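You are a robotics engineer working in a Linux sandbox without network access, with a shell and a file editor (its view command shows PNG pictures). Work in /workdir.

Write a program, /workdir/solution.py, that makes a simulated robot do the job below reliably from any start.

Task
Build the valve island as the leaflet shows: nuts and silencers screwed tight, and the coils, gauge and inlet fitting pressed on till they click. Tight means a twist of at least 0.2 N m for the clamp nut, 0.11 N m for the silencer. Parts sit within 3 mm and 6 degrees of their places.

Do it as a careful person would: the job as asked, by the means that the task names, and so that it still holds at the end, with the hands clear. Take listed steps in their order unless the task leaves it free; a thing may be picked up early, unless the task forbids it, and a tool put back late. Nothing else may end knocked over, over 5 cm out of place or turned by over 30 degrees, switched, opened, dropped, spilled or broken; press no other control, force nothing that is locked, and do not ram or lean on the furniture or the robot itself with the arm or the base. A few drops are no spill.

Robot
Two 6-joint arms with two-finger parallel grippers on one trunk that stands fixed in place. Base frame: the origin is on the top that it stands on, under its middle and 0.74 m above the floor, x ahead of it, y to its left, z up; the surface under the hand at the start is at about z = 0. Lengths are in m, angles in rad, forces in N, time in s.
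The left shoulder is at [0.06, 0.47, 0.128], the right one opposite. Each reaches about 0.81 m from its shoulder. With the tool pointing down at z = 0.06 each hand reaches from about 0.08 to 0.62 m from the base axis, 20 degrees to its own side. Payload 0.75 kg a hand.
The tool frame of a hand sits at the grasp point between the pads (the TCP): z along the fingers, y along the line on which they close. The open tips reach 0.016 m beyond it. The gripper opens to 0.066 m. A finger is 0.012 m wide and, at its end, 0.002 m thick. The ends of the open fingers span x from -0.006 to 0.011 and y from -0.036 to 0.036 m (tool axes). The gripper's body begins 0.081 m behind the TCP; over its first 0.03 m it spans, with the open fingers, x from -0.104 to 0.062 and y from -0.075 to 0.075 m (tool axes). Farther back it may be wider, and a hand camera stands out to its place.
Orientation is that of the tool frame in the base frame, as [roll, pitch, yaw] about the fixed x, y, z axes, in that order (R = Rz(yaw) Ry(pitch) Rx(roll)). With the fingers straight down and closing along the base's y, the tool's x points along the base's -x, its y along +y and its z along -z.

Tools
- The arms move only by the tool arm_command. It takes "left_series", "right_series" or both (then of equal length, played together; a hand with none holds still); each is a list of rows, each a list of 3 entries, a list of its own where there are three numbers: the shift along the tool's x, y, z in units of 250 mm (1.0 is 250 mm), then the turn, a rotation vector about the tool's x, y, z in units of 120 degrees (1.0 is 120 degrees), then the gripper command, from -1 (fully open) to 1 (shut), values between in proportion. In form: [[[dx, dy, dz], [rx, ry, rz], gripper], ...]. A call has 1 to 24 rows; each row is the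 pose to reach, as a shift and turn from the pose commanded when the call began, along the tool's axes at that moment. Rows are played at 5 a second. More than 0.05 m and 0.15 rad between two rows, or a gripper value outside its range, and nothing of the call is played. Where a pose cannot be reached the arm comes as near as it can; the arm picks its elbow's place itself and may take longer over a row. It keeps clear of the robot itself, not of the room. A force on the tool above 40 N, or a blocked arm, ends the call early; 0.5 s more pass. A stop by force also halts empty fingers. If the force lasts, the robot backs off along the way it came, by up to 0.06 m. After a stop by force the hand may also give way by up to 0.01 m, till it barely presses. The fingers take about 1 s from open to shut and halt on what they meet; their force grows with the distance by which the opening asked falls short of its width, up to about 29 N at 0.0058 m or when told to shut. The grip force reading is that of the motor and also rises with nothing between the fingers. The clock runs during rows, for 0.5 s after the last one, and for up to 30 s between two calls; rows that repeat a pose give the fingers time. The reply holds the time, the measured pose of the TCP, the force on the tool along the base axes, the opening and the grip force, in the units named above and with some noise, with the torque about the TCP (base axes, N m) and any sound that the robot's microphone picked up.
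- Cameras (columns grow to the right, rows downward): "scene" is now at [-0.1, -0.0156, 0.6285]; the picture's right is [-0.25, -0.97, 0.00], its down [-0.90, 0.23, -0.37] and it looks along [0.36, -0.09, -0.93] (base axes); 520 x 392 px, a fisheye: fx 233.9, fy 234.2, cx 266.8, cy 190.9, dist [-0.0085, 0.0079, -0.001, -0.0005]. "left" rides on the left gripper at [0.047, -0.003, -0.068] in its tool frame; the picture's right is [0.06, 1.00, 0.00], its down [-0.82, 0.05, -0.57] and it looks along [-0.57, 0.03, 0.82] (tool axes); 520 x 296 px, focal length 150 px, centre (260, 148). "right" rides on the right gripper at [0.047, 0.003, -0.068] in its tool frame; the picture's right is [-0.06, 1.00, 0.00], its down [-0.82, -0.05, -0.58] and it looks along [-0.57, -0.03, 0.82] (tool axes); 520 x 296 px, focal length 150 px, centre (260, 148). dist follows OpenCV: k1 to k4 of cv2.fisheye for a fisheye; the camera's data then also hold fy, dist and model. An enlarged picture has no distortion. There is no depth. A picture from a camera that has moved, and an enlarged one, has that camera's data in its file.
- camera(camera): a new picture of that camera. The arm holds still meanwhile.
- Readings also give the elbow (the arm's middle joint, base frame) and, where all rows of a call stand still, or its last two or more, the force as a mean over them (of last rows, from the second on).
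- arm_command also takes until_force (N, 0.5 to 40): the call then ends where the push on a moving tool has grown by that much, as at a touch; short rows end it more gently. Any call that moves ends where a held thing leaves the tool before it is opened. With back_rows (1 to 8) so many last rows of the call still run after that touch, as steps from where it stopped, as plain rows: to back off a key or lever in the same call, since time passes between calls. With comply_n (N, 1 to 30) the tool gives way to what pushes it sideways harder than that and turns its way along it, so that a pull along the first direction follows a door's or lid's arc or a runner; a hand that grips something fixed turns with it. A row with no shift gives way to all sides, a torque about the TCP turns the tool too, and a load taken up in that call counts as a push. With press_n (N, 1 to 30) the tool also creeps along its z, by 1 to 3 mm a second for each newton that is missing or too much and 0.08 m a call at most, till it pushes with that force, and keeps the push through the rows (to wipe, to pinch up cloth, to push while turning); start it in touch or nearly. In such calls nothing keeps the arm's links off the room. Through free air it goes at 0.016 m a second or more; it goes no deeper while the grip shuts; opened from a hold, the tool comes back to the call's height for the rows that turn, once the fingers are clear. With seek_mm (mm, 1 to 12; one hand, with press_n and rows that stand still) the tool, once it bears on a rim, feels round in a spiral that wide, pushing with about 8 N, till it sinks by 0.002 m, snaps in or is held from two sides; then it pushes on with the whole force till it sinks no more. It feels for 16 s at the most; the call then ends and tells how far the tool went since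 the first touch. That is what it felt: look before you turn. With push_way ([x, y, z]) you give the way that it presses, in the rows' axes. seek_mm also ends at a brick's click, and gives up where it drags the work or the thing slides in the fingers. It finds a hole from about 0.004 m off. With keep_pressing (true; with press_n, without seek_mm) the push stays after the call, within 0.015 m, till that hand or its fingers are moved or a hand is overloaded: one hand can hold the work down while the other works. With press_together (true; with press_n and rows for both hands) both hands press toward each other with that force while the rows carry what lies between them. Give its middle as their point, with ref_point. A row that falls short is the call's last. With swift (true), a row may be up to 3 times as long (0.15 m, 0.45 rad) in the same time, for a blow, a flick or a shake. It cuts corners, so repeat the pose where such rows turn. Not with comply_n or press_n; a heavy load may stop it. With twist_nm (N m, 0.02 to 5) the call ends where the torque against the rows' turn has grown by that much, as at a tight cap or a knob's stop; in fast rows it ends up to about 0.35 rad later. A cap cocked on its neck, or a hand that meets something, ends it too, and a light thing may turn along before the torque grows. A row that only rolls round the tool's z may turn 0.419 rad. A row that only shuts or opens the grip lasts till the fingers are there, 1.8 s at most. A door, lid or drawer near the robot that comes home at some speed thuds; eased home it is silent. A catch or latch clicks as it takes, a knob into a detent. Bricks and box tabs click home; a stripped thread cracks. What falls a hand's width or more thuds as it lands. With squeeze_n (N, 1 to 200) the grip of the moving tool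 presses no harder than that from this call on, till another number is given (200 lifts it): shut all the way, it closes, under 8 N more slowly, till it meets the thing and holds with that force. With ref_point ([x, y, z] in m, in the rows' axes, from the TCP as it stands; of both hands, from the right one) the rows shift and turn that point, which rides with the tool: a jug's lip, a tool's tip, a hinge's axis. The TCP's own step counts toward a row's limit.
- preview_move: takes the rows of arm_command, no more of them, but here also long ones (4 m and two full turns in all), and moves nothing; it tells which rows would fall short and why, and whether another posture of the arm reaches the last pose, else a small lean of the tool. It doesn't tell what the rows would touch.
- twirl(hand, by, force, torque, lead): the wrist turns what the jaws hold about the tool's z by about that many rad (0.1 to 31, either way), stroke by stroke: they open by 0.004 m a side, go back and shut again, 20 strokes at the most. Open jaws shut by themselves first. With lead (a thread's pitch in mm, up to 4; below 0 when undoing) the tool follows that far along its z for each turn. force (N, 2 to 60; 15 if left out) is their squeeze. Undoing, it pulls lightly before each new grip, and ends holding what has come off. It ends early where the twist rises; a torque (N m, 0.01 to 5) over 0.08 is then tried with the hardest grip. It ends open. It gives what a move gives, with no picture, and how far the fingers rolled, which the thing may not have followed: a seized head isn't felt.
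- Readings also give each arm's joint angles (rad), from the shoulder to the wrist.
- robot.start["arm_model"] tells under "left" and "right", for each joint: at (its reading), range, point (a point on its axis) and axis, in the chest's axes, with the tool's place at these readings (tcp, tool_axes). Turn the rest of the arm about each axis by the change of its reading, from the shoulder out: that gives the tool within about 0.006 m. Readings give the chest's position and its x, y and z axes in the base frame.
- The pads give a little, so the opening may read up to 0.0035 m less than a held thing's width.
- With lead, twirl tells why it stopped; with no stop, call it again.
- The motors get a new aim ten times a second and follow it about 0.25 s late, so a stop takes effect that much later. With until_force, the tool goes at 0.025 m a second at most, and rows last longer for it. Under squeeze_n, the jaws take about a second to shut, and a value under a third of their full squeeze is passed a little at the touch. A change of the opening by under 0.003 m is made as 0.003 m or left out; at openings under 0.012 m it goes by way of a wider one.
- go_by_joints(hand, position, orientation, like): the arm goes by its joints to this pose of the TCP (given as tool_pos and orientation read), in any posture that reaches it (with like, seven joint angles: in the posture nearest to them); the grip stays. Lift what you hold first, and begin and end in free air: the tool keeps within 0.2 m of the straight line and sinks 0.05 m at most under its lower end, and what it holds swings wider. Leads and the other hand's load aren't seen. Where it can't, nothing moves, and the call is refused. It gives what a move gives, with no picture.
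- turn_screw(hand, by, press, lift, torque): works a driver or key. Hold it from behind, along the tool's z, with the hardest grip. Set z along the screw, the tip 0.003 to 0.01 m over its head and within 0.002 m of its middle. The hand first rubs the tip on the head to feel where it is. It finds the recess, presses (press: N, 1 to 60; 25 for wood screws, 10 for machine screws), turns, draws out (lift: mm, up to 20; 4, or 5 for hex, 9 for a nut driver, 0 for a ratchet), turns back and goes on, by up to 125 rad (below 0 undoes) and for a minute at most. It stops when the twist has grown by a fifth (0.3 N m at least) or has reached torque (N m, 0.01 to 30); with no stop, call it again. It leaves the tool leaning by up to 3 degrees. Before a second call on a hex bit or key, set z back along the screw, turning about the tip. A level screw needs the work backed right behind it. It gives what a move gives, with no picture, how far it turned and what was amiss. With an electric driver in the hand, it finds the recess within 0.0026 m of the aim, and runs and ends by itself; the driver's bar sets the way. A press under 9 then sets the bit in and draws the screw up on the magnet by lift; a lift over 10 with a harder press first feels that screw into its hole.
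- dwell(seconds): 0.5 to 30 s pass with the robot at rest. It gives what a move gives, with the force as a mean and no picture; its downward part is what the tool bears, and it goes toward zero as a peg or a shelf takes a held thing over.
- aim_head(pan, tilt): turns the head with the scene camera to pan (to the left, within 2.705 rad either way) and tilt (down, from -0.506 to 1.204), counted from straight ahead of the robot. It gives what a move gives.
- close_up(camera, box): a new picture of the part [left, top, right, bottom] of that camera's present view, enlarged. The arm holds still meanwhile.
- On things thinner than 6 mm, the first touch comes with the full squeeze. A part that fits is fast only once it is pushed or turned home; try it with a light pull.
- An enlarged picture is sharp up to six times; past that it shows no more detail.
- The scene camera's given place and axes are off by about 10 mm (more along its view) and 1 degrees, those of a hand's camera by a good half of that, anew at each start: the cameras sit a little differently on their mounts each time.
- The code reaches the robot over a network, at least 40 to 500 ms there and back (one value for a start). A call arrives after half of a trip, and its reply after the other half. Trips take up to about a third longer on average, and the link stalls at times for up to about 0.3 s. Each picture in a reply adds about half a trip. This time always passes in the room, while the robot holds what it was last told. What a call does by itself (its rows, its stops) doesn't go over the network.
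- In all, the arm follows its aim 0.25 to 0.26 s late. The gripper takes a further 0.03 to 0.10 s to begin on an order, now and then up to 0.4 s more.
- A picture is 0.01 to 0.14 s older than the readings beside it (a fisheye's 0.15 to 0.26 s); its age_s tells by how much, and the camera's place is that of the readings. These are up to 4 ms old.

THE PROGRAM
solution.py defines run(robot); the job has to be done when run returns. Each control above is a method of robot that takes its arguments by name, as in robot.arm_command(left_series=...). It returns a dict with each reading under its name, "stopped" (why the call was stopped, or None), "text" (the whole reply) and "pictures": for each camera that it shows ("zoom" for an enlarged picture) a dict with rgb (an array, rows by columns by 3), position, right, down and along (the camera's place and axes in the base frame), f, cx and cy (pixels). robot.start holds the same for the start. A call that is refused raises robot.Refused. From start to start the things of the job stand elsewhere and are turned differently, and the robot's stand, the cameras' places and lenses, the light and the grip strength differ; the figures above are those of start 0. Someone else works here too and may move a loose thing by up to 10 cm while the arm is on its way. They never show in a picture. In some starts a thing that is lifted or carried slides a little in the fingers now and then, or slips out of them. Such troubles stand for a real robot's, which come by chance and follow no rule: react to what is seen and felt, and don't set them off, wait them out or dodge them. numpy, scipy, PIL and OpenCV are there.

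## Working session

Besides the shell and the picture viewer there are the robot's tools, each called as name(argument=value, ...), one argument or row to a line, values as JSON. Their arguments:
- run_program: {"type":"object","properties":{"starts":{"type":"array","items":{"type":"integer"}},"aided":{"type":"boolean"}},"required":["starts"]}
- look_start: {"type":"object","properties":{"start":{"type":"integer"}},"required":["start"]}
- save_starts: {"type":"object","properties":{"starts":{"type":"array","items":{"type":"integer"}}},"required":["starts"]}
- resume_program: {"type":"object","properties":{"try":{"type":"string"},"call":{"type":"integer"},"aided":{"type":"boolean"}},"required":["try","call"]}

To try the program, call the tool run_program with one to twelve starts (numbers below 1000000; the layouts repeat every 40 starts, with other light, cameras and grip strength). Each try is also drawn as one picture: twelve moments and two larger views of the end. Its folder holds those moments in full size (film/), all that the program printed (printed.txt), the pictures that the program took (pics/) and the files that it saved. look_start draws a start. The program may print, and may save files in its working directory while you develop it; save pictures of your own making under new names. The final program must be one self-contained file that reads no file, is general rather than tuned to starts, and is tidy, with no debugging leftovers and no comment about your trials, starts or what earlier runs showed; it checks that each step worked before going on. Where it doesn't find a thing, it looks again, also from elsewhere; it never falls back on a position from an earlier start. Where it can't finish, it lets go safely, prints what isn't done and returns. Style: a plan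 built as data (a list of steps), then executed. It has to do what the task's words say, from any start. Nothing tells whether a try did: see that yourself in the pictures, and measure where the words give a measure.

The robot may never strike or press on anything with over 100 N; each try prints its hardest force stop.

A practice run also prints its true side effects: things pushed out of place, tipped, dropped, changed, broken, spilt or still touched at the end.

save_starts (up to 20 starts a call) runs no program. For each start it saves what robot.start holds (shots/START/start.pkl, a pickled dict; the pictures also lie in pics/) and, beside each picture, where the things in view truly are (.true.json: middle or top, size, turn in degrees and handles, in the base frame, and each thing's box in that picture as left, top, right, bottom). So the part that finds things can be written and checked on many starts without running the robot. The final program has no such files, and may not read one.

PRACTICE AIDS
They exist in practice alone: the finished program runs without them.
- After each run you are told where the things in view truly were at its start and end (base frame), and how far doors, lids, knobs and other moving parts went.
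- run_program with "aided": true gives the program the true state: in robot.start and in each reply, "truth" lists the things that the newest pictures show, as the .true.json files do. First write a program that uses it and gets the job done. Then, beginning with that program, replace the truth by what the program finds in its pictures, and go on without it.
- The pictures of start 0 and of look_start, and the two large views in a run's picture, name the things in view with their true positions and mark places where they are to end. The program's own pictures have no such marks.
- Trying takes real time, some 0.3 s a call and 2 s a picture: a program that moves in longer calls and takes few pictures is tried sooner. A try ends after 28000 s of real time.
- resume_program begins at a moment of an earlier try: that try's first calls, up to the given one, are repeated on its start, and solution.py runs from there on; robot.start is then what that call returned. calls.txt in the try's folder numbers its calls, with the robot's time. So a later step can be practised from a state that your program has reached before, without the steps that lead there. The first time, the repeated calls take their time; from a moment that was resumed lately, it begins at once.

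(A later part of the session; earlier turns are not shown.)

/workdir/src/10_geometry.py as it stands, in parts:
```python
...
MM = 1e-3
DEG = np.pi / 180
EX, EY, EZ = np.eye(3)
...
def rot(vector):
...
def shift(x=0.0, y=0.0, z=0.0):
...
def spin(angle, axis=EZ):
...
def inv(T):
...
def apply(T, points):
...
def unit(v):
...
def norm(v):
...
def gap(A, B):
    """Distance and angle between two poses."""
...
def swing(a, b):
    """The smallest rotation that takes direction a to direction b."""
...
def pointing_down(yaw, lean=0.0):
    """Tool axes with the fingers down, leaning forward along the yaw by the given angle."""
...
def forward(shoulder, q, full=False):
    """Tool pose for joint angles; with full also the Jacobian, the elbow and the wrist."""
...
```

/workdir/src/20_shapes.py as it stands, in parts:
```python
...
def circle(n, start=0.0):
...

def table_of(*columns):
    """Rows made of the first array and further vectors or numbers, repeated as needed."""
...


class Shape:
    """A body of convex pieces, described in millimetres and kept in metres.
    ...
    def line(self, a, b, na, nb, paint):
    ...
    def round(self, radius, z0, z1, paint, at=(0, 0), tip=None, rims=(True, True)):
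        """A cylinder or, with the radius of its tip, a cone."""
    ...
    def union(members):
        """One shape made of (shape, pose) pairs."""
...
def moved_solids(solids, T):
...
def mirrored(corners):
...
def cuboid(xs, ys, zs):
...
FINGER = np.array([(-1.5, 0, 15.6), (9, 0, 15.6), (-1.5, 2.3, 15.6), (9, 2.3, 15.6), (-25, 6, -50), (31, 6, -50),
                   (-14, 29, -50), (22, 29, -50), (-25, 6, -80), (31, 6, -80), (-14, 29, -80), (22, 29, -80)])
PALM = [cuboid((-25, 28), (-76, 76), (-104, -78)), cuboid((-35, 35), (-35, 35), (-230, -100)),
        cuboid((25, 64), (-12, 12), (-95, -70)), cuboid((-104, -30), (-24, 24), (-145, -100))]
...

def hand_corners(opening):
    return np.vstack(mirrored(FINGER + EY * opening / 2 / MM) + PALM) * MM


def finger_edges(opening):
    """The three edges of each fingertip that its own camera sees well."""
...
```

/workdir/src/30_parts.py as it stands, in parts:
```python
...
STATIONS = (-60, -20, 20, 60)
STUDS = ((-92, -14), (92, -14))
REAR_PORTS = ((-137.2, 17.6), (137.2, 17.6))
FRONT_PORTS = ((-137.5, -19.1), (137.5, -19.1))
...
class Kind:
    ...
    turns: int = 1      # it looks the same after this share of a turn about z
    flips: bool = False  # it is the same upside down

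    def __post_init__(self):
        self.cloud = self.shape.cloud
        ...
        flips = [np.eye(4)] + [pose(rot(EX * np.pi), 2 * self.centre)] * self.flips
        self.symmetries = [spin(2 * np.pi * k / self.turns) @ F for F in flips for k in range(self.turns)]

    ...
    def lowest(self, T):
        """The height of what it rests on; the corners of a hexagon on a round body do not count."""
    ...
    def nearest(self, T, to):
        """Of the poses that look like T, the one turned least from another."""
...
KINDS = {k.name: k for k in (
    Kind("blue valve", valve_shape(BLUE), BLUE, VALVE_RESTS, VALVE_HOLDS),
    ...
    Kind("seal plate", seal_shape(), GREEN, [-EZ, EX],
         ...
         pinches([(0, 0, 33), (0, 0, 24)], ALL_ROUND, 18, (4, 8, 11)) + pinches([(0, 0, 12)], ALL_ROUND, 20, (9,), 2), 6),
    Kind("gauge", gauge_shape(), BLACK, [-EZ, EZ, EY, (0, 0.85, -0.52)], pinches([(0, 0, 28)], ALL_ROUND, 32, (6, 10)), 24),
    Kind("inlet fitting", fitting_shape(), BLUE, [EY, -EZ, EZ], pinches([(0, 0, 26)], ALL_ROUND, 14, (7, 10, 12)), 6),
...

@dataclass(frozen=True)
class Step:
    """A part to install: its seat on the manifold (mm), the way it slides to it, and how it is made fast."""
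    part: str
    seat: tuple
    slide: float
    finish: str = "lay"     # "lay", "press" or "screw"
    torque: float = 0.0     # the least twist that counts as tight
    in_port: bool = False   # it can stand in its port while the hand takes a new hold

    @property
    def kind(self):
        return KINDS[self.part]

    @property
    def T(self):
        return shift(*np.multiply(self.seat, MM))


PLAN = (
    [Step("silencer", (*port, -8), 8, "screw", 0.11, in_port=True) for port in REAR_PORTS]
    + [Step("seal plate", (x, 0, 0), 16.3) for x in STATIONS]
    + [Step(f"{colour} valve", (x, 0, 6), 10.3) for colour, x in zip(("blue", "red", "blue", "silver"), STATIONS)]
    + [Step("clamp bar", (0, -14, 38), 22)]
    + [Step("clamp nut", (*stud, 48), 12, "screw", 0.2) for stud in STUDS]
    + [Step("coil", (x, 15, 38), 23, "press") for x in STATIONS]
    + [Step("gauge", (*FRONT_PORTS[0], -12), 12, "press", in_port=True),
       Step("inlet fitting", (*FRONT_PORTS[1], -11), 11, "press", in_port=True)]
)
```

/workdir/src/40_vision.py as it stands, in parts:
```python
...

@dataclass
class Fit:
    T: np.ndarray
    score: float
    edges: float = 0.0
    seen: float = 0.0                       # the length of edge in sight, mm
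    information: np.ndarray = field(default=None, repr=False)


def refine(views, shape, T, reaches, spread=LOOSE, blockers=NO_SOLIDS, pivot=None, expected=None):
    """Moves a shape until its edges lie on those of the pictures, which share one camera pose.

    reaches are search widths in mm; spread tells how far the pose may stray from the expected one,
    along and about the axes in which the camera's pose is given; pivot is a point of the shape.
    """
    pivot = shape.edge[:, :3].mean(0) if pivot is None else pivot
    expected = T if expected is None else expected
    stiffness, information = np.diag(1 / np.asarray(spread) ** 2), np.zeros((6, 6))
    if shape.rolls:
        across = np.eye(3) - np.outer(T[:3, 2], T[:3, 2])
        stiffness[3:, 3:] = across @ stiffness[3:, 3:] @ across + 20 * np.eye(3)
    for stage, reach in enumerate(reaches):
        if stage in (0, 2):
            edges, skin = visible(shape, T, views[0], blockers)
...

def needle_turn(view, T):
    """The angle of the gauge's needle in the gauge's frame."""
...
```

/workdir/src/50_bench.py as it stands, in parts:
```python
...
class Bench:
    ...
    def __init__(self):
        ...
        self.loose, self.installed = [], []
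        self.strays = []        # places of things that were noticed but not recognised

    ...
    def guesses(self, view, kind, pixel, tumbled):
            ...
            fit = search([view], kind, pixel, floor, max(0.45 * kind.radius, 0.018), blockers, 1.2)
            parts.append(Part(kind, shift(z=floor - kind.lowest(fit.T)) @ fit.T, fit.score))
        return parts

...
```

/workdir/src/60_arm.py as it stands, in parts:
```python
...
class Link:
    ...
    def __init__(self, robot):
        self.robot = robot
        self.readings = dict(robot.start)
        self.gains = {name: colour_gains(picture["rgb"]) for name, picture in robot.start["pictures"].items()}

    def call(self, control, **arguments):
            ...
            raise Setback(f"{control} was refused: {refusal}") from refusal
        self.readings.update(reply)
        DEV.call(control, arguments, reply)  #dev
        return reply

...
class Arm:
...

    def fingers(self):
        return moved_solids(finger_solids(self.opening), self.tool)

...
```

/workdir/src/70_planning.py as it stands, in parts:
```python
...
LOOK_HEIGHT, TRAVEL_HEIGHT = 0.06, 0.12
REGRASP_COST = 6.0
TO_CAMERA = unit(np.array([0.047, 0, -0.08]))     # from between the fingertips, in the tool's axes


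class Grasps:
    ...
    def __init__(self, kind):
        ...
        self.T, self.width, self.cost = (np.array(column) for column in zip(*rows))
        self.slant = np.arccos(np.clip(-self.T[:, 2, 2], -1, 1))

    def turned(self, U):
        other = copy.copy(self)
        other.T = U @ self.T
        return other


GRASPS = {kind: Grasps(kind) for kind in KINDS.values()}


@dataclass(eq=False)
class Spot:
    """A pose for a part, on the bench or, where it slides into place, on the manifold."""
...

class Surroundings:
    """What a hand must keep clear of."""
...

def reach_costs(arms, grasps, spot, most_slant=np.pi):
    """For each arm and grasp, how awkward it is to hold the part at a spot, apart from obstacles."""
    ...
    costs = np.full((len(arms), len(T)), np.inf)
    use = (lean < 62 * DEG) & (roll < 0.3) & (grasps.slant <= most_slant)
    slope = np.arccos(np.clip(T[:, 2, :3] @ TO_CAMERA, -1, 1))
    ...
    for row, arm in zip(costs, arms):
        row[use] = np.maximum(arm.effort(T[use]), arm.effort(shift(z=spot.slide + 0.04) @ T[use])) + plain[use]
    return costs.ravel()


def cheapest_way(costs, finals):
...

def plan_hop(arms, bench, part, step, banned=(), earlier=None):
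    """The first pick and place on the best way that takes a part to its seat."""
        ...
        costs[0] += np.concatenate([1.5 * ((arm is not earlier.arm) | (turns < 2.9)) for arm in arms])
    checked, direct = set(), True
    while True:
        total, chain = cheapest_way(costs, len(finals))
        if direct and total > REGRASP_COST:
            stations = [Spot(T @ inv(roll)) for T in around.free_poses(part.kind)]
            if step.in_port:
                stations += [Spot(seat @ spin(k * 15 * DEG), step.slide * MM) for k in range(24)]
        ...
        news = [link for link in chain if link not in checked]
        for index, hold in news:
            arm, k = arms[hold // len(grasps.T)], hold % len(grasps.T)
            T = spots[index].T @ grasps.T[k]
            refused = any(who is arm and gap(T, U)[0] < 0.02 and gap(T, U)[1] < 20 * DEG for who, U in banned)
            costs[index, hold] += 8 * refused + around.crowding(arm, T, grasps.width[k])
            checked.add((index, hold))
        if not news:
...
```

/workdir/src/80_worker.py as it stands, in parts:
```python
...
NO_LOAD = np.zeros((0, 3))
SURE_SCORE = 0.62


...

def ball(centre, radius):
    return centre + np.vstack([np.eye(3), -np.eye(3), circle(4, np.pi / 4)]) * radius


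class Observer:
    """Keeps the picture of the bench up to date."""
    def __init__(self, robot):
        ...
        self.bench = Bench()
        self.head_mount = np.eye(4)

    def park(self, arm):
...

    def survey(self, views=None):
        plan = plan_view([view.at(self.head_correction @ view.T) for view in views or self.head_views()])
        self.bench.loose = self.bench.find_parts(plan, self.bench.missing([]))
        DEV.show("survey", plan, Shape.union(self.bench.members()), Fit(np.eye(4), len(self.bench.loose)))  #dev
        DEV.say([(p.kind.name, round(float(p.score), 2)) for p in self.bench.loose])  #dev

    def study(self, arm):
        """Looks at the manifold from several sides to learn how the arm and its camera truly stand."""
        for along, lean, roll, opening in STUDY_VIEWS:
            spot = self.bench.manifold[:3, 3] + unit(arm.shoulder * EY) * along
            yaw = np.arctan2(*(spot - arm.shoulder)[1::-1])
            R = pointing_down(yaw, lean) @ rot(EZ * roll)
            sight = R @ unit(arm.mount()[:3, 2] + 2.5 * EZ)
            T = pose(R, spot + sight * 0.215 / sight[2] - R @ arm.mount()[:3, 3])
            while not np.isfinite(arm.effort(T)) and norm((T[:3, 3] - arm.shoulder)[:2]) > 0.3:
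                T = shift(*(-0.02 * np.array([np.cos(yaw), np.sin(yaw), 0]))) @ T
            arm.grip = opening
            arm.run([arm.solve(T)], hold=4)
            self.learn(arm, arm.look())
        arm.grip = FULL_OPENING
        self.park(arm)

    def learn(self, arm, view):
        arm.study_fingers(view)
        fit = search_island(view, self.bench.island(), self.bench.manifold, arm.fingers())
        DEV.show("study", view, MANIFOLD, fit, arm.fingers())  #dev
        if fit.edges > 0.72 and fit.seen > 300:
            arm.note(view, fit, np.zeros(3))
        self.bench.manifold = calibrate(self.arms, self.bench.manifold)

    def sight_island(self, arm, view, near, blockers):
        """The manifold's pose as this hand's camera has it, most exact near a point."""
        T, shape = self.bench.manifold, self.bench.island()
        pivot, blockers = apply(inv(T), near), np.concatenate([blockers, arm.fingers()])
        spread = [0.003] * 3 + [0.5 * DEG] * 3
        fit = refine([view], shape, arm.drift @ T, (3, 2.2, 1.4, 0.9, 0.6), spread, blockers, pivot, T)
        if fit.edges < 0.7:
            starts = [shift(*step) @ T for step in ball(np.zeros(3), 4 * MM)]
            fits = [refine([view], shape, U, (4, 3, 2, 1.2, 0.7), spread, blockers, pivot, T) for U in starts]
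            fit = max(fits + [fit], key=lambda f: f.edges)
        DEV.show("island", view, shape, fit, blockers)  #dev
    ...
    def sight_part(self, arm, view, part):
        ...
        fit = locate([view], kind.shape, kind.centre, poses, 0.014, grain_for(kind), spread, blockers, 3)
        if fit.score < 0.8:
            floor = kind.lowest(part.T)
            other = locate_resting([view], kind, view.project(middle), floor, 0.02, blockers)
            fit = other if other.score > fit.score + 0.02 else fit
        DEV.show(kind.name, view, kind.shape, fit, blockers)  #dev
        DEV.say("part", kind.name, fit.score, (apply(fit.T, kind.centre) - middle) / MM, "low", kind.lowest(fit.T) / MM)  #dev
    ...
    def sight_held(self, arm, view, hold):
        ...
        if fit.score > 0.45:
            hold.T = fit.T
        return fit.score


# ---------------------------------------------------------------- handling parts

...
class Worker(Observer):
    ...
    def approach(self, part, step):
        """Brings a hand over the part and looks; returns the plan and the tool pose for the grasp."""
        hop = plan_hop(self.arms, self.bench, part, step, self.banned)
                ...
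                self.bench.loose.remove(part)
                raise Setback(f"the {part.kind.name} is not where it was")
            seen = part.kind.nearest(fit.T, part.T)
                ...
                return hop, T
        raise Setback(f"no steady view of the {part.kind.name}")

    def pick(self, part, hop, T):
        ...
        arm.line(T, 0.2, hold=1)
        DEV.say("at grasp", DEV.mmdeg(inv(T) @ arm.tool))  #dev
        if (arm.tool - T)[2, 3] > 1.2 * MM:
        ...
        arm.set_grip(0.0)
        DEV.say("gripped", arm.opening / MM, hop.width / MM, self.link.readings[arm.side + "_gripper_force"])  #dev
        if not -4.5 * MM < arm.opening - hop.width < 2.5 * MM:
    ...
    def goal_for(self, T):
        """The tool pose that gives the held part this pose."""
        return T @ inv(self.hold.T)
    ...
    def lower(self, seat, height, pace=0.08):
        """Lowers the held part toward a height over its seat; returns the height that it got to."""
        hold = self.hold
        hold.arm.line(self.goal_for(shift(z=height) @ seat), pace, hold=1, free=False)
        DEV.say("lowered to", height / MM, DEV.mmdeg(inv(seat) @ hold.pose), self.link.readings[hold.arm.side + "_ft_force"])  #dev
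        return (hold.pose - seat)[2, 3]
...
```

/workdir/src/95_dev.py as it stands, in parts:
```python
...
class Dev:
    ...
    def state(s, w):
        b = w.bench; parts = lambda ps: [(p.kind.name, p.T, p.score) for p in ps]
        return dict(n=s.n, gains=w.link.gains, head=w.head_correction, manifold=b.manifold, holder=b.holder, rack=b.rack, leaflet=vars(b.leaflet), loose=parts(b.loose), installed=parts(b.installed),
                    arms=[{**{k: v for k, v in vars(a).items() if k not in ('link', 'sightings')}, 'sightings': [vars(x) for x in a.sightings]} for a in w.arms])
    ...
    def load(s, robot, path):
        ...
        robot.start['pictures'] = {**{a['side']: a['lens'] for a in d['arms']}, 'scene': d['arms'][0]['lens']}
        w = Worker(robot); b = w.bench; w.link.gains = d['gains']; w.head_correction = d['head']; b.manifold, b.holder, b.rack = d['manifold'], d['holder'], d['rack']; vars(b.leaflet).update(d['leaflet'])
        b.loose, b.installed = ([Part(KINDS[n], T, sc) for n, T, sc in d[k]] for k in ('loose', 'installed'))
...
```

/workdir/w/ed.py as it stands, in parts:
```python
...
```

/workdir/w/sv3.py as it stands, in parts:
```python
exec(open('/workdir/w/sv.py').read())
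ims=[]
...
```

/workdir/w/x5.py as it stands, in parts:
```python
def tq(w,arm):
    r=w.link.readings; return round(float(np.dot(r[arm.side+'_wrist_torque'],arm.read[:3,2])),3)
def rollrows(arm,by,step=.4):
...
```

```bash
cd /workdir; python3 - <<'E'
exec(open('/workdir/w/ed.py').read())
p='20_shapes.py'
between(p,"def hand_corners","def finger_edges",'''def hand_pieces(opening):
    return [corners * MM for corners in mirrored(FINGER + EY * opening / 2 / MM) + PALM]


def hand_corners(opening):
    return np.vstack(hand_pieces(opening))


''')
p='30_parts.py'
sub(p,'''    flips: bool = False  # it is the same upside down
''','''    flips: bool = False  # it is the same upside down
    dial: bool = False  # its needle, which points along x, tells how it is turned
''')
sub(p,"for F in flips for k in range(self.turns)]","for F in flips for k in range(1 if self.dial else self.turns)]")
sub(p,"ALL_ROUND, 32, (6, 10)), 24),","ALL_ROUND, 32, (6, 10)), 24, dial=True),")
between(p,"\n\n@dataclass(frozen=True)",None,'''
@dataclass(frozen=True)
class Step:
    """A part to install: its seat on the manifold (mm), the way it slides to it, and how it is made fast."""
    part: str
    seat: tuple
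    slide: float
    finish: str = "lay"     # "lay", "press" or "screw"
    yaw: float = 0.0
    torque: float = 0.0     # the least twist that counts as tight
    thread: float = 0.0     # the share of the slide that it has to be screwed
    in_port: bool = False   # it can stand in its port while the hand takes a new hold

    @property
    def kind(self):
        return KINDS[self.part]

    @property
    def T(self):
        return shift(*np.multiply(self.seat, MM)) @ spin(self.yaw * DEG)


PLAN = (
    [Step("silencer", (*port, -8), 8, "screw", torque=0.11, thread=7, in_port=True) for port in REAR_PORTS]
    + [Step("seal plate", (x, 0, 0), 16.3) for x in STATIONS]
    + [Step(f"{colour} valve", (x, 0, 6), 10.3) for colour, x in zip(("blue", "red", "blue", "silver"), STATIONS)]
    + [Step("clamp bar", (0, -14, 38), 22)]
    + [Step("clamp nut", (*stud, 48), 12, "screw", torque=0.2, thread=10) for stud in STUDS]
    + [Step("coil", (x, 15, 38), 23, "press") for x in STATIONS]
    + [Step("gauge", (*FRONT_PORTS[0], -12), 12, "press", yaw=225, in_port=True),
       Step("inlet fitting", (*FRONT_PORTS[1], -11), 11, "press", yaw=90, in_port=True)]
)
''')
p='40_vision.py'
between(p,"def needle_turn",None,'''def read_dial(view, kind, T):
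    """The pose of a part, turned so that its x lies along its needle if it shows one."""
    if not kind.dial or unit(view.eye - apply(T, 2 * kind.centre)) @ T[:3, 2] < 0.4:
        return T
    spokes = circle(360)[:, None] * np.linspace(3.5, 9.5, 9)[:, None] * MM + kind.centre * 2
    uv = view.project(apply(T, spokes)).astype(np.float32)
    light = cv2.remap(view.tone, uv, None, cv2.INTER_LINEAR, borderMode=cv2.BORDER_REPLICATE).mean((1, 2))
    darkness = sum(np.roll(np.roll(light, 10) + np.roll(light, -10) - 2 * light, k) for k in (-2, -1, 0, 1, 2))
    return T @ spin(darkness.argmax() * DEG)
''')
p='50_bench.py'
sub(p,"            parts.append(Part(kind, shift(z=floor - kind.lowest(fit.T)) @ fit.T, fit.score))\n","""            sight = apply(fit.T, kind.centre) - view.eye
            T = shift(*(sight * (floor - kind.lowest(fit.T)) / sight[2])) @ fit.T
            if not any(k is kind and norm(apply(T, kind.centre) - place) < 0.012 for k, place in self.refuted):
                parts.append(Part(kind, T, fit.score))
""")
sub(p,"        self.strays = []        #","        self.refuted = []       # (kind, place) where a close look showed no such part\n        self.strays = []        #")
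p='60_arm.py'
sub(p,"        self.readings = dict(robot.start)\n","        self.readings, self.sounds = dict(robot.start), \"\"\n")
sub(p,"        self.readings.update(reply)\n","        self.readings.update(reply)\n        self.sounds += f\" {reply.get('heard', '')}\"\n")
sub(p,'''    def fingers(self):
''','''    def pieces(self):
        """The hand and the links as convex pieces."""
        _, _, elbow, wrist = forward(self.shoulder, self.joints, True)
        return ([apply(self.tool, corners) for corners in hand_pieces(self.opening)]
                + [np.vstack([ball(end, 0.04), ball(elbow, 0.04)]) for end in (self.shoulder, wrist)])

    def fingers(self):
''')
between('80_worker.py',"def ball(","class Observer","")
sub('20_shapes.py',"def table_of(","def ball(centre, radius):\n    return centre + np.vstack([np.eye(3), -np.eye(3), circle(4, np.pi / 4)]) * radius\n\n\ndef table_of(")
p='70_planning.py'
sub(p,'''    def turned(self, U):
        other = copy.copy(self)
        other.T = U @ self.T
        return other
''','''    def turned(self, U):
        other = copy.copy(self)
        other.T = U @ self.T
        return other

    def plus(self, T, width, slant):
        other = copy.copy(self)
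        other.T = np.concatenate([self.T, [T]])
        other.width, other.cost, other.slant = np.r_[self.width, width], np.r_[self.cost, 0], np.r_[self.slant, slant]
        return other
''')
sub(p,'''class Surroundings:''','''@dataclass
class Hold:
    """A part in a hand, with its pose in the tool's frame and the spot that it is bound for."""
    arm: Arm
    part: Part
    T: np.ndarray
    width: float
    spot: Spot

    @property
    def load(self):
        return apply(self.T, self.part.kind.corners)

    @property
    def pose(self):
        return self.arm.tool @ self.T

    @property
    def kept(self):
        return self.arm.opening > self.width - 4.5 * MM


class Surroundings:''')
sub(p,"def reach_costs(arms, grasps, spot, most_slant=np.pi):","def reach_costs(arms, grasps, spot, finish=None):")
sub(p,"(grasps.slant <= most_slant)","(grasps.slant <= MOST_SLANT[finish])")
sub(p,"""+ plain[use]
""","""+ plain[use]
        if finish == "screw":
            row[use] += 0.4 * np.abs(np.nan_to_num(arm.solve(T[use])[:, 5]) + 2)
""")
sub(p,"REGRASP_COST = 6.0\n",'REGRASP_COST = 6.0\nMOST_SLANT = {"lay": 38 * DEG, "press": 12 * DEG, "screw": 5 * DEG, None: np.pi}\n')
between(p,"def plan_hop","    checked, direct",'''def plan_hop(arms, bench, part, step, banned=(), earlier=None, hold=None):
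    """The first pick and place on the best way that takes a part, which may be in a hand already, to its seat."""
    roll = np.eye(4)
    if part.kind.shape.rolls and hold is not None:
        closing, fingers = inv(hold.T)[:2, 1:3].T
        roll = spin(np.arctan2(closing[1], closing[0]) + np.pi * (closing[0] * fingers[1] < closing[1] * fingers[0]))
    elif part.kind.shape.rolls and abs(part.T[2, 2]) < 0.98:
        roll = spin(np.arctan2(part.T[2, 0], -part.T[2, 1]))
    grasps, around, seat = GRASPS[part.kind].turned(roll), Surroundings(bench, part), bench.manifold @ step.T
    if hold is not None:
        grasps = grasps.plus(inv(hold.T), hold.width, np.arccos(np.clip(-hold.T[2, 2], -1, 1)))
    finals = [Spot(seat @ S, step.slide * MM, True) for S in part.kind.symmetries]
    spots = [Spot(part.T)] + finals
    costs = np.array([reach_costs(arms, grasps, spot, step.finish if spot.final else None) for spot in spots])
    if earlier is not None:
        turns = np.einsum("nij,ij->n", grasps.T[:, :3, :3], earlier.grasp[:3, :3])
        costs[0] += np.concatenate([1.5 * ((arm is not earlier.arm) | (turns < 2.9)) for arm in arms])
''')
sub(p,"    checked, direct = set(), True\n","""    checked, direct = set(), True
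    if hold is not None:
        present = (0, (arms.index(hold.arm) + 1) * len(grasps.T) - 1)
        costs[0], costs[present] = np.inf, 0
        checked.add(present)
""")
sub(p,"        self.slant = np.arccos(np.clip(-self.T[:, 2, 2], -1, 1))\n","        self.slant = np.arccos(np.clip(-self.T[:, 2, 2], -1, 1))\n")
sub(p,"""        for index, hold in news:
            arm, k = arms[hold // len(grasps.T)], hold % len(grasps.T)""","""        for index, column in news:
            arm, k = arms[column // len(grasps.T)], column % len(grasps.T)""")
sub(p,"""            costs[index, hold] += 8 * refused + around.crowding(arm, T, grasps.width[k])
            checked.add((index, hold))""","""            costs[index, column] += 8 * refused + around.crowding(arm, T, grasps.width[k])
            checked.add((index, column))""")
sub(p,"refused = any(who","refused = sum(who")
E
python3 - <<'E'
s=open('/workdir/src/80_worker.py').read()
i=s.index("# ---------------------------------------------------------------- handling parts")
open('/workdir/src/80_observer.py','w').write(s[:i].rstrip()+"\n")
import os; os.remove('/workdir/src/80_worker.py')
exec(open('/workdir/w/ed.py').read())
p='80_observer.py'
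sub(p,"        self.head_mount = np.eye(4)\n","        self.head_correction = np.eye(4)\n")
between(p,"    def survey(","    def learn(",'''    def survey(self, views=None):
        """Brings the list of loose parts up to date from the head camera."""
        bench = self.bench
        plan = plan_view([view.at(self.head_correction @ view.T) for view in views or self.head_views()])
        bench.strays = []
        bench.loose = [part for part in bench.loose if self.still_there(plan, part)]
        bench.strays = bench.find_parts(plan, plan, [piece for arm in self.arms for piece in arm.pieces()])
        DEV.show("survey", plan, Shape.union(bench.members()), Fit(np.eye(4), len(bench.loose)))  #dev
        DEV.say("survey", [(p.kind.name, round(float(p.score), 2)) for p in bench.loose if p.score < .6], "missing", [k.name for k, n in bench.missing().items() if n > 0], "strays", np.round(bench.strays, 3).tolist())  #dev

    def still_there(self, plan, part):
        kind = part.kind
        blockers = self.bench.solids(part.middle, 0.07 + kind.radius, part)
        fit = locate([plan], kind.shape, kind.centre, [part.T], 0.012, grain_for(kind), ON_SUPPORT, blockers, 1, 1.2)
        return fit.score > LEAST_SCORE

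    def search(self, kind, last_seen):
        """Looks for a missing part with the head, then from close by: at likely places first, then all over."""
        bench = self.bench
        self.survey()
        behind = apply(bench.manifold, cuboid((-0.32, -0.1, 0.1, 0.32), (0.05 * np.sign(bench.manifold[0, 1]),), (0,)))
        everywhere = sorted(cuboid((0.08, 0.24, 0.4, 0.56), np.linspace(-0.64, 0.64, 9), (0,)), key=lambda p: norm(p - last_seen))
        for place in [*bench.strays, last_seen, *behind, *everywhere]:
            if any(part.kind is kind for part in bench.loose):
                return
            self.inspect(place * (1, 1, 0))
        bench.refuted = []

    def inspect(self, place):
        """Looks for the missing parts around a place with a hand's camera."""
        bench, around = self.bench, Surroundings(self.bench)
        choices = [(arm, self.view_pose(arm, place, lean, roll, 0.24), abs(lean) + 0.3 * abs(roll))
                   for arm in self.arms for lean in (-0.4, 0, 0.3, 0.6) for roll in (0, -1.5, 1.5)]
        costs = [cost + arm.effort(T) + 5 * norm(arm.shoulder - T[:3, 3]) for arm, T, cost in choices]
        for arm, T, _ in (choices[k] for k in np.argsort(costs) if np.isfinite(costs[k])):
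            if min(around.palm_room(T), around.arm_room(arm, T), around.finger_room(T, FULL_OPENING)) > 0.02:
                arm.grip = FULL_OPENING
                self.travel(arm, T)
                view = arm.look(ball(place, 0.1))
                bench.strays = [stray for stray in bench.strays if norm(stray - place) > 0.03]
                bench.find_parts(plan_view([view]), view, arm.pieces()[:2])
                DEV.show("inspect", view, Shape.union(bench.members()), Fit(np.eye(4), len(bench.loose)))  #dev
                return

    @staticmethod
    def view_pose(arm, spot, lean, roll, height):
        """A tool pose, within reach if possible, in which the camera sees a spot from a height above it."""
        outward = unit((spot - arm.shoulder) * (1, 1, 0))
        R = pointing_down(np.arctan2(outward[1], outward[0]), lean) @ rot(EZ * roll)
        sight = R @ unit(arm.mount()[:3, 2] + 2.5 * EZ)
        T = pose(R, spot + sight * height / sight[2] - R @ arm.mount()[:3, 3])
        while not np.isfinite(arm.effort(T)) and norm((T[:3, 3] - arm.shoulder)[:2]) > 0.3:
            T = shift(*(-0.02 * outward)) @ T
        return T

    def study(self, arm):
        """Looks at the manifold from several sides to learn how the arm and its camera truly stand."""
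        for along, lean, roll, opening in STUDY_VIEWS:
            spot = self.bench.manifold[:3, 3] + unit(arm.shoulder * EY) * along
            arm.grip = opening
            arm.run([arm.solve(self.view_pose(arm, spot, lean, roll, 0.215))], hold=4)
            self.learn(arm, arm.look())
        arm.grip = FULL_OPENING
        self.park(arm)

''')
between(p,"        if fit.score < 0.8:\n            floor","        DEV.show(kind.name",'''        for search, enough in ((locate_resting, 0.8), (locate_tumbled, 0.7)):
            if fit.score < enough and (search is locate_resting or fit.score > 0.3):
                other = search([view], kind, view.project(middle), kind.lowest(part.T), 0.02, blockers)
                fit = other if other.score > fit.score + 0.02 else fit
        fit.T = read_dial(view, kind, kind.nearest(fit.T, part.T))
''')
sub(p,"            hold.T = fit.T\n","            hold.T = read_dial(view, kind, kind.nearest(fit.T, hold.T))\n")
sub(p,"SURE_SCORE = 0.62\n","")
E
cat > src/85_worker.py <<'E'


# ---------------------------------------------------------------- handling parts

MOST_TRIES = 14
PITCH = 1.0 * MM
STROKE_END = 2.7        # the last joint turns this far to either side when screwing


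class Worker(Observer):
    """Carries out the steps of the plan."""

    def __init__(self, robot):
        super().__init__(robot)
        self.hold = self.current = None
        self.banned = []        # (arm, tool pose) at which something went wrong
        self.last_seen = np.array([0.3, 0, 0])

    def install(self, step):
        """Brings a part to its seat, by way of new holds where needed; tells whether it is installed."""
        self.banned, self.current = [], None
        for _ in range(MOST_TRIES):
            try:
                if self.hold is None:
                    self.fetch(step)
                if self.deliver(step):
                    return True
            except Setback as setback:
                print(f"{step.part}: {setback}")
                DEV.say("SETBACK", setback)  #dev
                self.recover()
        return False

    def recover(self):
        """Notes a part that has got lost, and lifts the hands off whatever they are at."""
        if self.hold is not None and not self.hold.kept:
            self.last_seen, self.hold = self.hold.pose[:3, 3], None
        for arm in self.arms:
            try:
                if self.hold is None and arm.opening < 0.005:
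                    arm.set_grip(0.02)
                if arm.tool[2, 3] < TRAVEL_HEIGHT:
                    arm.line(shift(z=0.04) @ arm.tool, 0.3, free=False)
            except Setback as setback:
                print(setback)

    # -- picking up

    def fetch(self, step):
        if not any(part.kind is step.kind for part in self.bench.loose):
            self.search(step.kind, self.last_seen)
        rightward = self.bench.manifold[:3, 0]
        parts = sorted((p for p in self.bench.loose if p.kind is step.kind), key=lambda p: (p is not self.current, p.middle @ rightward))
        problem = Setback(f"no {step.part} is to be found")
        for part in parts:
            try:
                hop = plan_hop(self.arms, self.bench, part, step, self.banned)
            except Setback as setback:
                problem = setback
                continue
            self.current, self.last_seen = part, part.middle
            return self.pick(part, *self.approach(part, step, hop))
        for part in parts:
            self.bench.loose.remove(part)
            self.inspect(part.middle * (1, 1, 0))
        raise problem

    def approach(self, part, step, hop):
        """Brings a hand over the part and looks; returns the plan and the tool pose for the grasp."""
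        for _ in range(4):
            arm = hop.arm
            arm.grip = FULL_OPENING
            try:
                self.travel(arm, shift(z=LOOK_HEIGHT) @ part.T @ hop.grasp)
            except Setback:
                self.banned.append((arm, part.T @ hop.grasp))
                raise
            fit = self.sight_part(arm, arm.look(ball(part.middle, part.kind.radius + 0.018)), part)
            if fit.score < LEAST_SCORE:
                self.bench.loose.remove(part)
                self.bench.refuted.append((part.kind, part.middle))
                raise Setback(f"the {part.kind.name} is not where it was")
            part.T = shift(z=part.kind.lowest(part.T) - part.kind.lowest(fit.T)) @ fit.T
            hop = plan_hop(self.arms, self.bench, part, step, self.banned, hop)
            T = fit.T @ hop.grasp
            distance, angle = gap(shift(z=LOOK_HEIGHT) @ T, arm.tool)
            if hop.arm is arm and distance < 0.025 and angle < 25 * DEG:
                return hop, T
        raise Setback(f"no steady view of the {part.kind.name}")

    def pick(self, part, hop, T):
        arm, name = hop.arm, part.kind.name
        self.banned.append((arm, T))
        arm.grip = Surroundings(self.bench, part).widest(part.T @ hop.grasp, hop.width)
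        high, low = shift(z=0.045) @ T, shift(z=0.022) @ T
        arm.run(arm.straight(arm.tool, high) + arm.straight(high, low)[1:], 0.4, hold=1)
        arm.settle(low, across=0.8 * MM, along=3 * MM, yaw=1.5 * DEG, tries=1)
        arm.line(T, 0.2, hold=1)
        DEV.say("at grasp", DEV.mmdeg(inv(T) @ arm.tool))  #dev
        if (arm.tool - T)[2, 3] > 1.2 * MM:
            arm.line(T, 0.1, hold=1)
            DEV.say("at grasp", DEV.mmdeg(inv(T) @ arm.tool))  #dev
        if (arm.tool - T)[2, 3] > 3 * MM:
            raise Setback(f"the fingers did not get down beside the {name}")
        held = inv(arm.tool) @ T @ inv(hop.grasp)
        arm.set_grip(0.0)
        DEV.say("gripped", arm.opening / MM, hop.width / MM, self.link.readings[arm.side + "_gripper_force"])  #dev
        if not -4.5 * MM < arm.opening - hop.width < 3.5 * MM:
            arm.set_grip(max(arm.opening, hop.width) + 0.008)
            raise Setback(f"the fingers did not close on the {name}")
        held[1, 3] = inv(hop.grasp)[1, 3]
        self.banned.pop()
        self.bench.loose.remove(part)
        self.hold, self.link.sounds = Hold(arm, part, held, hop.width, hop.spot), ""

    # -- bringing

    def deliver(self, step):
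        """Takes the held part to its seat or to a place for a new hold; tells whether it is installed."""
        hold, spot = self.hold, self.hold.spot
        if spot.final and step.in_port and self.stands_in(spot):
            seat = self.turn_in_port(spot, step)
        else:
            spot = self.carry(step)
            seat = self.insert(spot, step) if spot.slide else self.put_down(spot)
        if spot.final:
            getattr(self, step.finish)(step, seat)
        self.release()
        if spot.final:
            self.confirm(hold.arm, hold.part, step)
        return spot.final

    def goal_for(self, T):
        """The tool pose that gives the held part this pose."""
        return T @ inv(self.hold.T)

    def check_hold(self):
        if not self.hold.kept:
            raise Setback(f"the {self.hold.part.kind.name} has slipped out of the fingers")

    def carry(self, step):
        """Brings the held part over its spot; where it has shifted in the fingers, over one that suits the new hold."""
        hold, arm = self.hold, self.hold.arm
        for _ in range(3):
            if hold.spot is None:
                hold.spot = plan_hop(self.arms, self.bench, hold.part, step, self.banned, hold=hold).spot
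            spot, before, hold.spot = hold.spot, hold.T, None
            self.travel(arm, self.goal_for(shift(z=spot.slide + 0.02) @ spot.T), hold.load)
            self.check_hold()
            self.view = self.look_at_load(spot)
            distance, angle = gap(self.goal_for(spot.T), spot.T @ inv(before))
            slant = np.arccos(np.clip(-hold.T[2, 2], -1, 1))
            if distance < 6 * MM and angle < 8 * DEG and slant < MOST_SLANT[step.finish if spot.final else None]:
                break
        return spot

    def look_at_load(self, spot):
        hold = self.hold
        view = hold.arm.look(np.vstack([apply(hold.pose, hold.part.kind.corners), ball(spot.T[:3, 3] + EZ * spot.slide, 0.045)]))
        self.sight_held(hold.arm, view, hold)
        return view

    def seat_in(self, view, spot, step):
        """The spot as this picture has it; a part whose turn does not matter keeps the turn that it has."""
        hold = self.hold
        manifold = self.sight_island(hold.arm, view, spot.T[:3, 3], moved_solids(hold.part.kind.shape.solid, hold.pose))
        seat = manifold @ inv(self.bench.manifold) @ spot.T
        if step.finish == "screw" or not spot.final:
            seat[:3, :3] = swing(hold.pose[:3, 2], seat[:3, 2]) @ hold.pose[:3, :3]
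        DEV.say("off", DEV.mmdeg(inv(seat) @ hold.pose))  #dev
        return seat

    def hover(self, seat, height):
        hold, T = self.hold, self.goal_for(shift(z=height) @ seat)
        if abs((hold.arm.tool - T)[2, 3]) > 3 * MM:
            hold.arm.line(T, 0.15, hold=4)
        n = DEV.n  #dev
        yaw = min(0.6 * MM / hold.part.kind.radius, 1.5 * DEG)
        hold.arm.settle(T, hold.T[:3, 3], across=0.65 * MM, along=3 * MM, yaw=yaw, tries=4)
        DEV.say("settled", DEV.n - n, DEV.mmdeg(inv(seat) @ hold.pose))  #dev
        self.check_hold()

    def lower(self, seat, height, pace=0.08):
        """Lowers the held part toward a height over its seat; returns the height that it got to."""
        hold = self.hold
        hold.arm.line(self.goal_for(shift(z=height) @ seat), pace, hold=1, free=False)
        DEV.say("lowered to", height / MM, DEV.mmdeg(inv(seat) @ hold.pose), self.link.readings[hold.arm.side + "_ft_force"])  #dev
        self.check_hold()
        return self.height_over(seat)

    def height_over(self, seat):
        return (self.hold.pose - seat)[2, 3]

    def push(self, force):
        """Pushes the held part straight down until the force has grown by so much; the push ends with the call."""
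        arm = self.hold.arm
        down = arm.aim[:3, :3] @ arm.tool[:3, :3].T @ -EZ
        depths = np.linspace(0, 0.012 + 0.003 * force, 20)[1:]
        if not arm.play([shift(*(down * depth)) @ arm.aim for depth in depths], until_force=force)["stopped"]:
            arm.play([shift(*(-down * depths[-1] * share)) @ arm.aim for share in (0.25, 0.5, 0.75, 1)])
        DEV.say("pushed", force, self.link.readings[arm.side + "_ft_force"], arm.tool[:3, 3] / MM)  #dev

    def feel_in(self):
        arm = self.hold.arm
        arm.play([arm.aim] * 2, press_n=8, seek_mm=4, push_way=(arm.tool[:3, :3].T @ -EZ).tolist())
        self.push(1)

    def put_down(self, spot):
        for _ in range(3):
            if self.lower(spot.T, -2.5 * MM, 0.12) < 0.5 * MM:
                break
        return spot.T

    def insert(self, spot, step):
        """Sets the held part into its port or onto its pins as far as it slides; returns its seat."""
        hold, view = self.hold, self.view
        tried = self.goal_for(spot.T)
        for attempt in range(3):
            self.hover(self.seat_in(view, spot, step), spot.slide + 3 * MM)
            seat = self.seat_in(self.look_at_load(spot), spot, step)
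            self.hover(seat, spot.slide + 3 * MM)
            self.lower(seat, spot.slide - 5 * MM)
            if self.has_entered(spot, step, seat):
                return seat
            self.feel_in()
            if self.has_entered(spot, step, seat):
                return seat
            hold.arm.line(self.goal_for(shift(z=spot.slide + 0.018) @ seat), 0.15, hold=2, free=False)
            self.check_hold()
            view = self.look_at_load(spot)
        self.banned.append((hold.arm, tried))
        raise Setback(f"the {step.part} does not go in")

    def has_entered(self, spot, step, seat):
        if step.thread:
            seat = self.seat_in(self.look_at_load(spot), spot, step)
            return norm((self.hold.pose - seat)[:2, 3]) < 1.1 * MM
        deep = spot.slide - 3 * MM
        return self.height_over(seat) < deep or self.lower(seat, spot.slide - 8 * MM) < deep

    def stands_in(self, spot):
        offset = inv(spot.T) @ self.hold.pose
        return norm(offset[:2, 3]) < 3.5 * MM and offset[2, 2] > np.cos(6 * DEG) and offset[2, 3] < spot.slide + 2 * MM

    def turn_in_port(self, spot, step):
        """For a part that stands in its port already: gives it its turn; returns its seat."""
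        hold = self.hold
        hold.spot, seat = None, pose(spot.T[:3, :3], np.r_[hold.pose[:2, 3], spot.T[2, 3]])
        if step.finish == "press":
            self.look_at_load(spot)
            T = self.goal_for(shift(z=self.height_over(seat)) @ seat)
            hold.arm.run([hold.arm.solve(T)], 0.7, hold=1, free=False)
        return seat

    # -- making fast

    def lay(self, step, seat):
        for depth in (1.5, 4, 7):
            if self.lower(seat, -depth * MM, 0.12) < 1.2 * MM:
                return
        self.push(12)
        if self.height_over(seat) > 3 * MM:
            raise Setback(f"the {step.part} does not go down to its seat")

    def press(self, step, seat):
        self.lower(seat, -1 * MM, 0.12)
        for force in (22, 30, 34):
            self.push(force)
            if "snap" in self.link.sounds or "click" in self.link.sounds:
                return
        if self.height_over(seat) > 3 * MM or not self.is_fast():
            raise Setback(f"the {step.part} did not click")

    def is_fast(self):
        """Tries the held part with a light pull."""
        arm = self.hold.arm
        start, height = arm.aim, arm.tool[2, 3]
        arm.play([shift(z=0.005 * k) @ start for k in (1, 2, 3, 4, 4)])
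        rise = arm.tool[2, 3] - height
        DEV.say("pulled", rise / MM, self.link.readings[arm.side + "_ft_force"])  #dev
        arm.play([shift(z=0.005 * k) @ start for k in (3, 2, 1, 0)])
        return rise < 4 * MM and self.hold.kept

    def roll(self, by, sink=0.0, most=0.4, **options):
        """Turns the hand about its own axis while it sinks by so much."""
        arm, count = self.hold.arm, int(abs(by) / most) + 1
        return arm.play([arm.aim @ spin(by * k / count) @ shift(z=sink * k / count) for k in range(1, count + 1)], **options)

    def screw(self, step, seat):
        hold, arm = self.hold, self.hold.arm
        axis, turned = (hold.pose @ shift(z=(inv(hold.T)[2, 3])))[:3, 3], 0.0
        for stroke in range(18):
            start = arm.joints[5]
            by = STROKE_END - start
            stopped = self.roll(by, PITCH * by / (2 * np.pi), twist_nm=step.torque)["stopped"]
            turned += arm.joints[5] - start
            self.log("turned", turned, seat)  #dev
            if stopped and self.tighten(step, seat):
                return
            if stroke == 0 and not self.is_fast():
                raise Setback(f"the thread of the {step.part} has not caught")
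            arm.set_grip(hold.width + 0.012)
            error = axis - EZ * PITCH * turned / (2 * np.pi) - arm.tool[:3, 3]
            arm.play([shift(*(0.7 * error)) @ arm.aim])
            self.roll(-STROKE_END - arm.joints[5])
            self.log("back", turned, seat)  #dev
            arm.set_grip(0.0)
            self.check_hold()
        raise Setback(f"the {step.part} does not get tight")

    def log(self, tag, turned, seat):  #dev
        arm = self.hold.arm; r = self.link.readings  #dev
        DEV.say(tag, turned, (arm.tool - seat)[:3, 3] / MM, "j6", arm.joints[5], "lag", (arm.joints_of(arm.aim) - arm.joints)[5] * 1e3, "tq", float(np.dot(r[arm.side + "_wrist_torque"], arm.read[:3, 2])), r[arm.side + "_ft_force"], arm.opening / MM)  #dev

    def tighten(self, step, seat):
        arm = self.hold.arm
        for k in range(6):
            if arm.joints[5] > 2.9:
                return False
            arm.play([arm.aim @ spin(0.025)] * 2)
            self.log("tighten", 0, seat)
        return (arm.joints_of(arm.aim) - arm.joints)[5] > 0.03

    def release(self):
        """Lets go and lifts the hand off."""
        hold, arm = self.hold, self.hold.arm
        hold.part.T = hold.pose
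        margin = Surroundings(self.bench).widest(arm.tool, hold.width) - hold.width
        arm.set_grip(hold.width + min(margin, 0.012))
        self.bench.loose.append(hold.part)
        self.hold = None
        arm.line(shift(z=0.055) @ arm.tool, 0.3, free=False)

    def confirm(self, arm, part, step):
        """Looks whether the part sits at its place, and books it as installed."""
        kind, seat = part.kind, self.bench.manifold @ step.T
        arm.set_grip(FULL_OPENING)
        view = arm.look(ball(apply(seat, kind.centre), min(kind.radius, 0.06) + 0.035))
        seat = self.sight_island(arm, view, seat[:3, 3], moved_solids(kind.shape.solid, part.T)) @ step.T
        fit = self.sight_part(arm, view, part)
        offset = inv(seat) @ kind.nearest(fit.T, seat)
        DEV.say("RESULT", step.part, fit.score, DEV.mmdeg(offset))  #dev
        self.bench.loose.remove(part)
        self.bench.installed.append(Part(kind, step.T))
E
cat > src/90_run.py <<'E'


# ---------------------------------------------------------------- the job

def run(robot):
    worker = Worker(robot)
    worker.prepare()
    DEV.save(worker)  #dev
    work(worker)


def work(worker):
    for step in PLAN[len(worker.bench.installed):]:
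        if not worker.install(step):
            print("not done:", step.part)
            break
        DEV.save(worker)  #dev
    for arm in worker.arms:
        worker.park(arm)
E
cat > w/res.py <<'E'
def run(robot):
  w=DEV.load(robot,STATE)
  try: work(w)
  except Exception: DEV.say(traceback.format_exc())
E
python3 - <<'E'
exec(open('/workdir/w/ed.py').read())
sub('95_dev.py',"loose=parts(b.loose),","strays=b.strays, loose=parts(b.loose),")
sub('95_dev.py',"vars(b.leaflet).update(d['leaflet'])","vars(b.leaflet).update(d['leaflet']); b.strays = d.get('strays', [])")
E
./build.sh dev; cat > w/p3.py <<'E'
exec(open('/workdir/w/sv.py').read())
for run in sys.argv[1:]:
    w,plan=setup(head_sets(run)[0]); b=w.bench; b.find_parts(plan,plan); print(run)
    for st in PLAN:
        ps=sorted((p for p in b.loose if p.kind is st.kind),key=lambda p:p.middle@b.manifold[:3,0]); p=ps[0]; t=time.time()
        try:
            for k in range(4):
                DEV.echo=False; h=plan_hop(w.arms,b,p,st); c=h.cost
                if k==0: h2=plan_hop(w.arms,b,p,st,hold=Hold(h.arm,p,inv(h.grasp),h.width,None)); assert h2.spot.final==h.spot.final
                p.T=h.spot.T
                if c>5 or k: print('  ',st.part,h.arm.side,round(c,1),'slide' if h.spot.slide else 'table',mmdeg(h.spot.T))
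                if h.spot.final: break
        except (Setback,AssertionError) as e: print('  ',st.part,repr(e),mmdeg(p.T))
        b.loose.remove(p); b.installed.append(Part(p.kind,st.T))
E
export OMP_NUM_THREADS=1 OPENBLAS_NUM_THREADS=1; cd w; time python3 p3.py 012 006_start15
```

```text
2317 solution.py
012
   silencer right 13.7 slide [265.92 100.94  24.     0.     0.    29.28]
   silencer left 0.2 slide [265.92 100.94  24.     0.     0.   149.28]
   silencer right 21.8 table [ 170.35 -206.75    9.53  -93.89  -26.8    67.91]
   silencer right 9.6 slide [ 262.46 -173.44   24.      0.      0.    119.28]
   silencer right 0.3 slide [ 262.46 -173.44   24.     -0.     -0.   -150.72]
   seal plate Setback('no hand can bring the seal plate to its place') [242.   359.68   0.19   0.35  -0.58  89.3 ]
   seal plate Setback('no hand can bring the seal plate to its place') [240.6  260.53   0.12   0.08  -0.3   89.13]
   seal plate Setback('no hand can bring the seal plate to its place') [239.71 211.14   0.08  -0.12  -0.11  88.76]
   gauge right 9.2 table [120.   0.  -0.   0.   0.  90.]
   gauge left 0.1 slide [229.22 101.7   20.     0.     0.   134.28]
   inlet fitting right 9.2 slide [ 225.76 -173.28   21.      0.      0.     59.28]
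   inlet fitting right 0.0 slide [ 225.76 -173.28   21.      0.      0.     59.28]
006_start15
   silencer Setback('no hand can bring the silencer to its place') [134.14 -89.67   8.33 -89.15  14.46 -14.47]
   silencer left 20.6 table [113.5  150.     9.53 -91.85 -51.3   91.85]
   silencer left 9.5 slide [174.13  90.39  24.     0.     0.   121.06]
   silencer left 0.3 slide [ 174.13   90.39   24.     -0.     -0.   -148.94]
   gauge left 9.4 table [300.   0.  -0.  -0.  -0. -90.]
   gauge right 0.3 slide [ 215.89 -183.59   20.      0.      0.    -43.94]
   inlet fitting left 18.9 table [270.67  -8.27   7.36 -83.25  43.69 -50.25]
   inlet fitting left 9.3 slide [210.82  91.36  21.     0.     0.   121.06]
   inlet fitting left 0.1 slide [210.82  91.36  21.     0.     0.   121.06]
real	2m31.192s
user	2m4.805s
sys	0m1.635s
```

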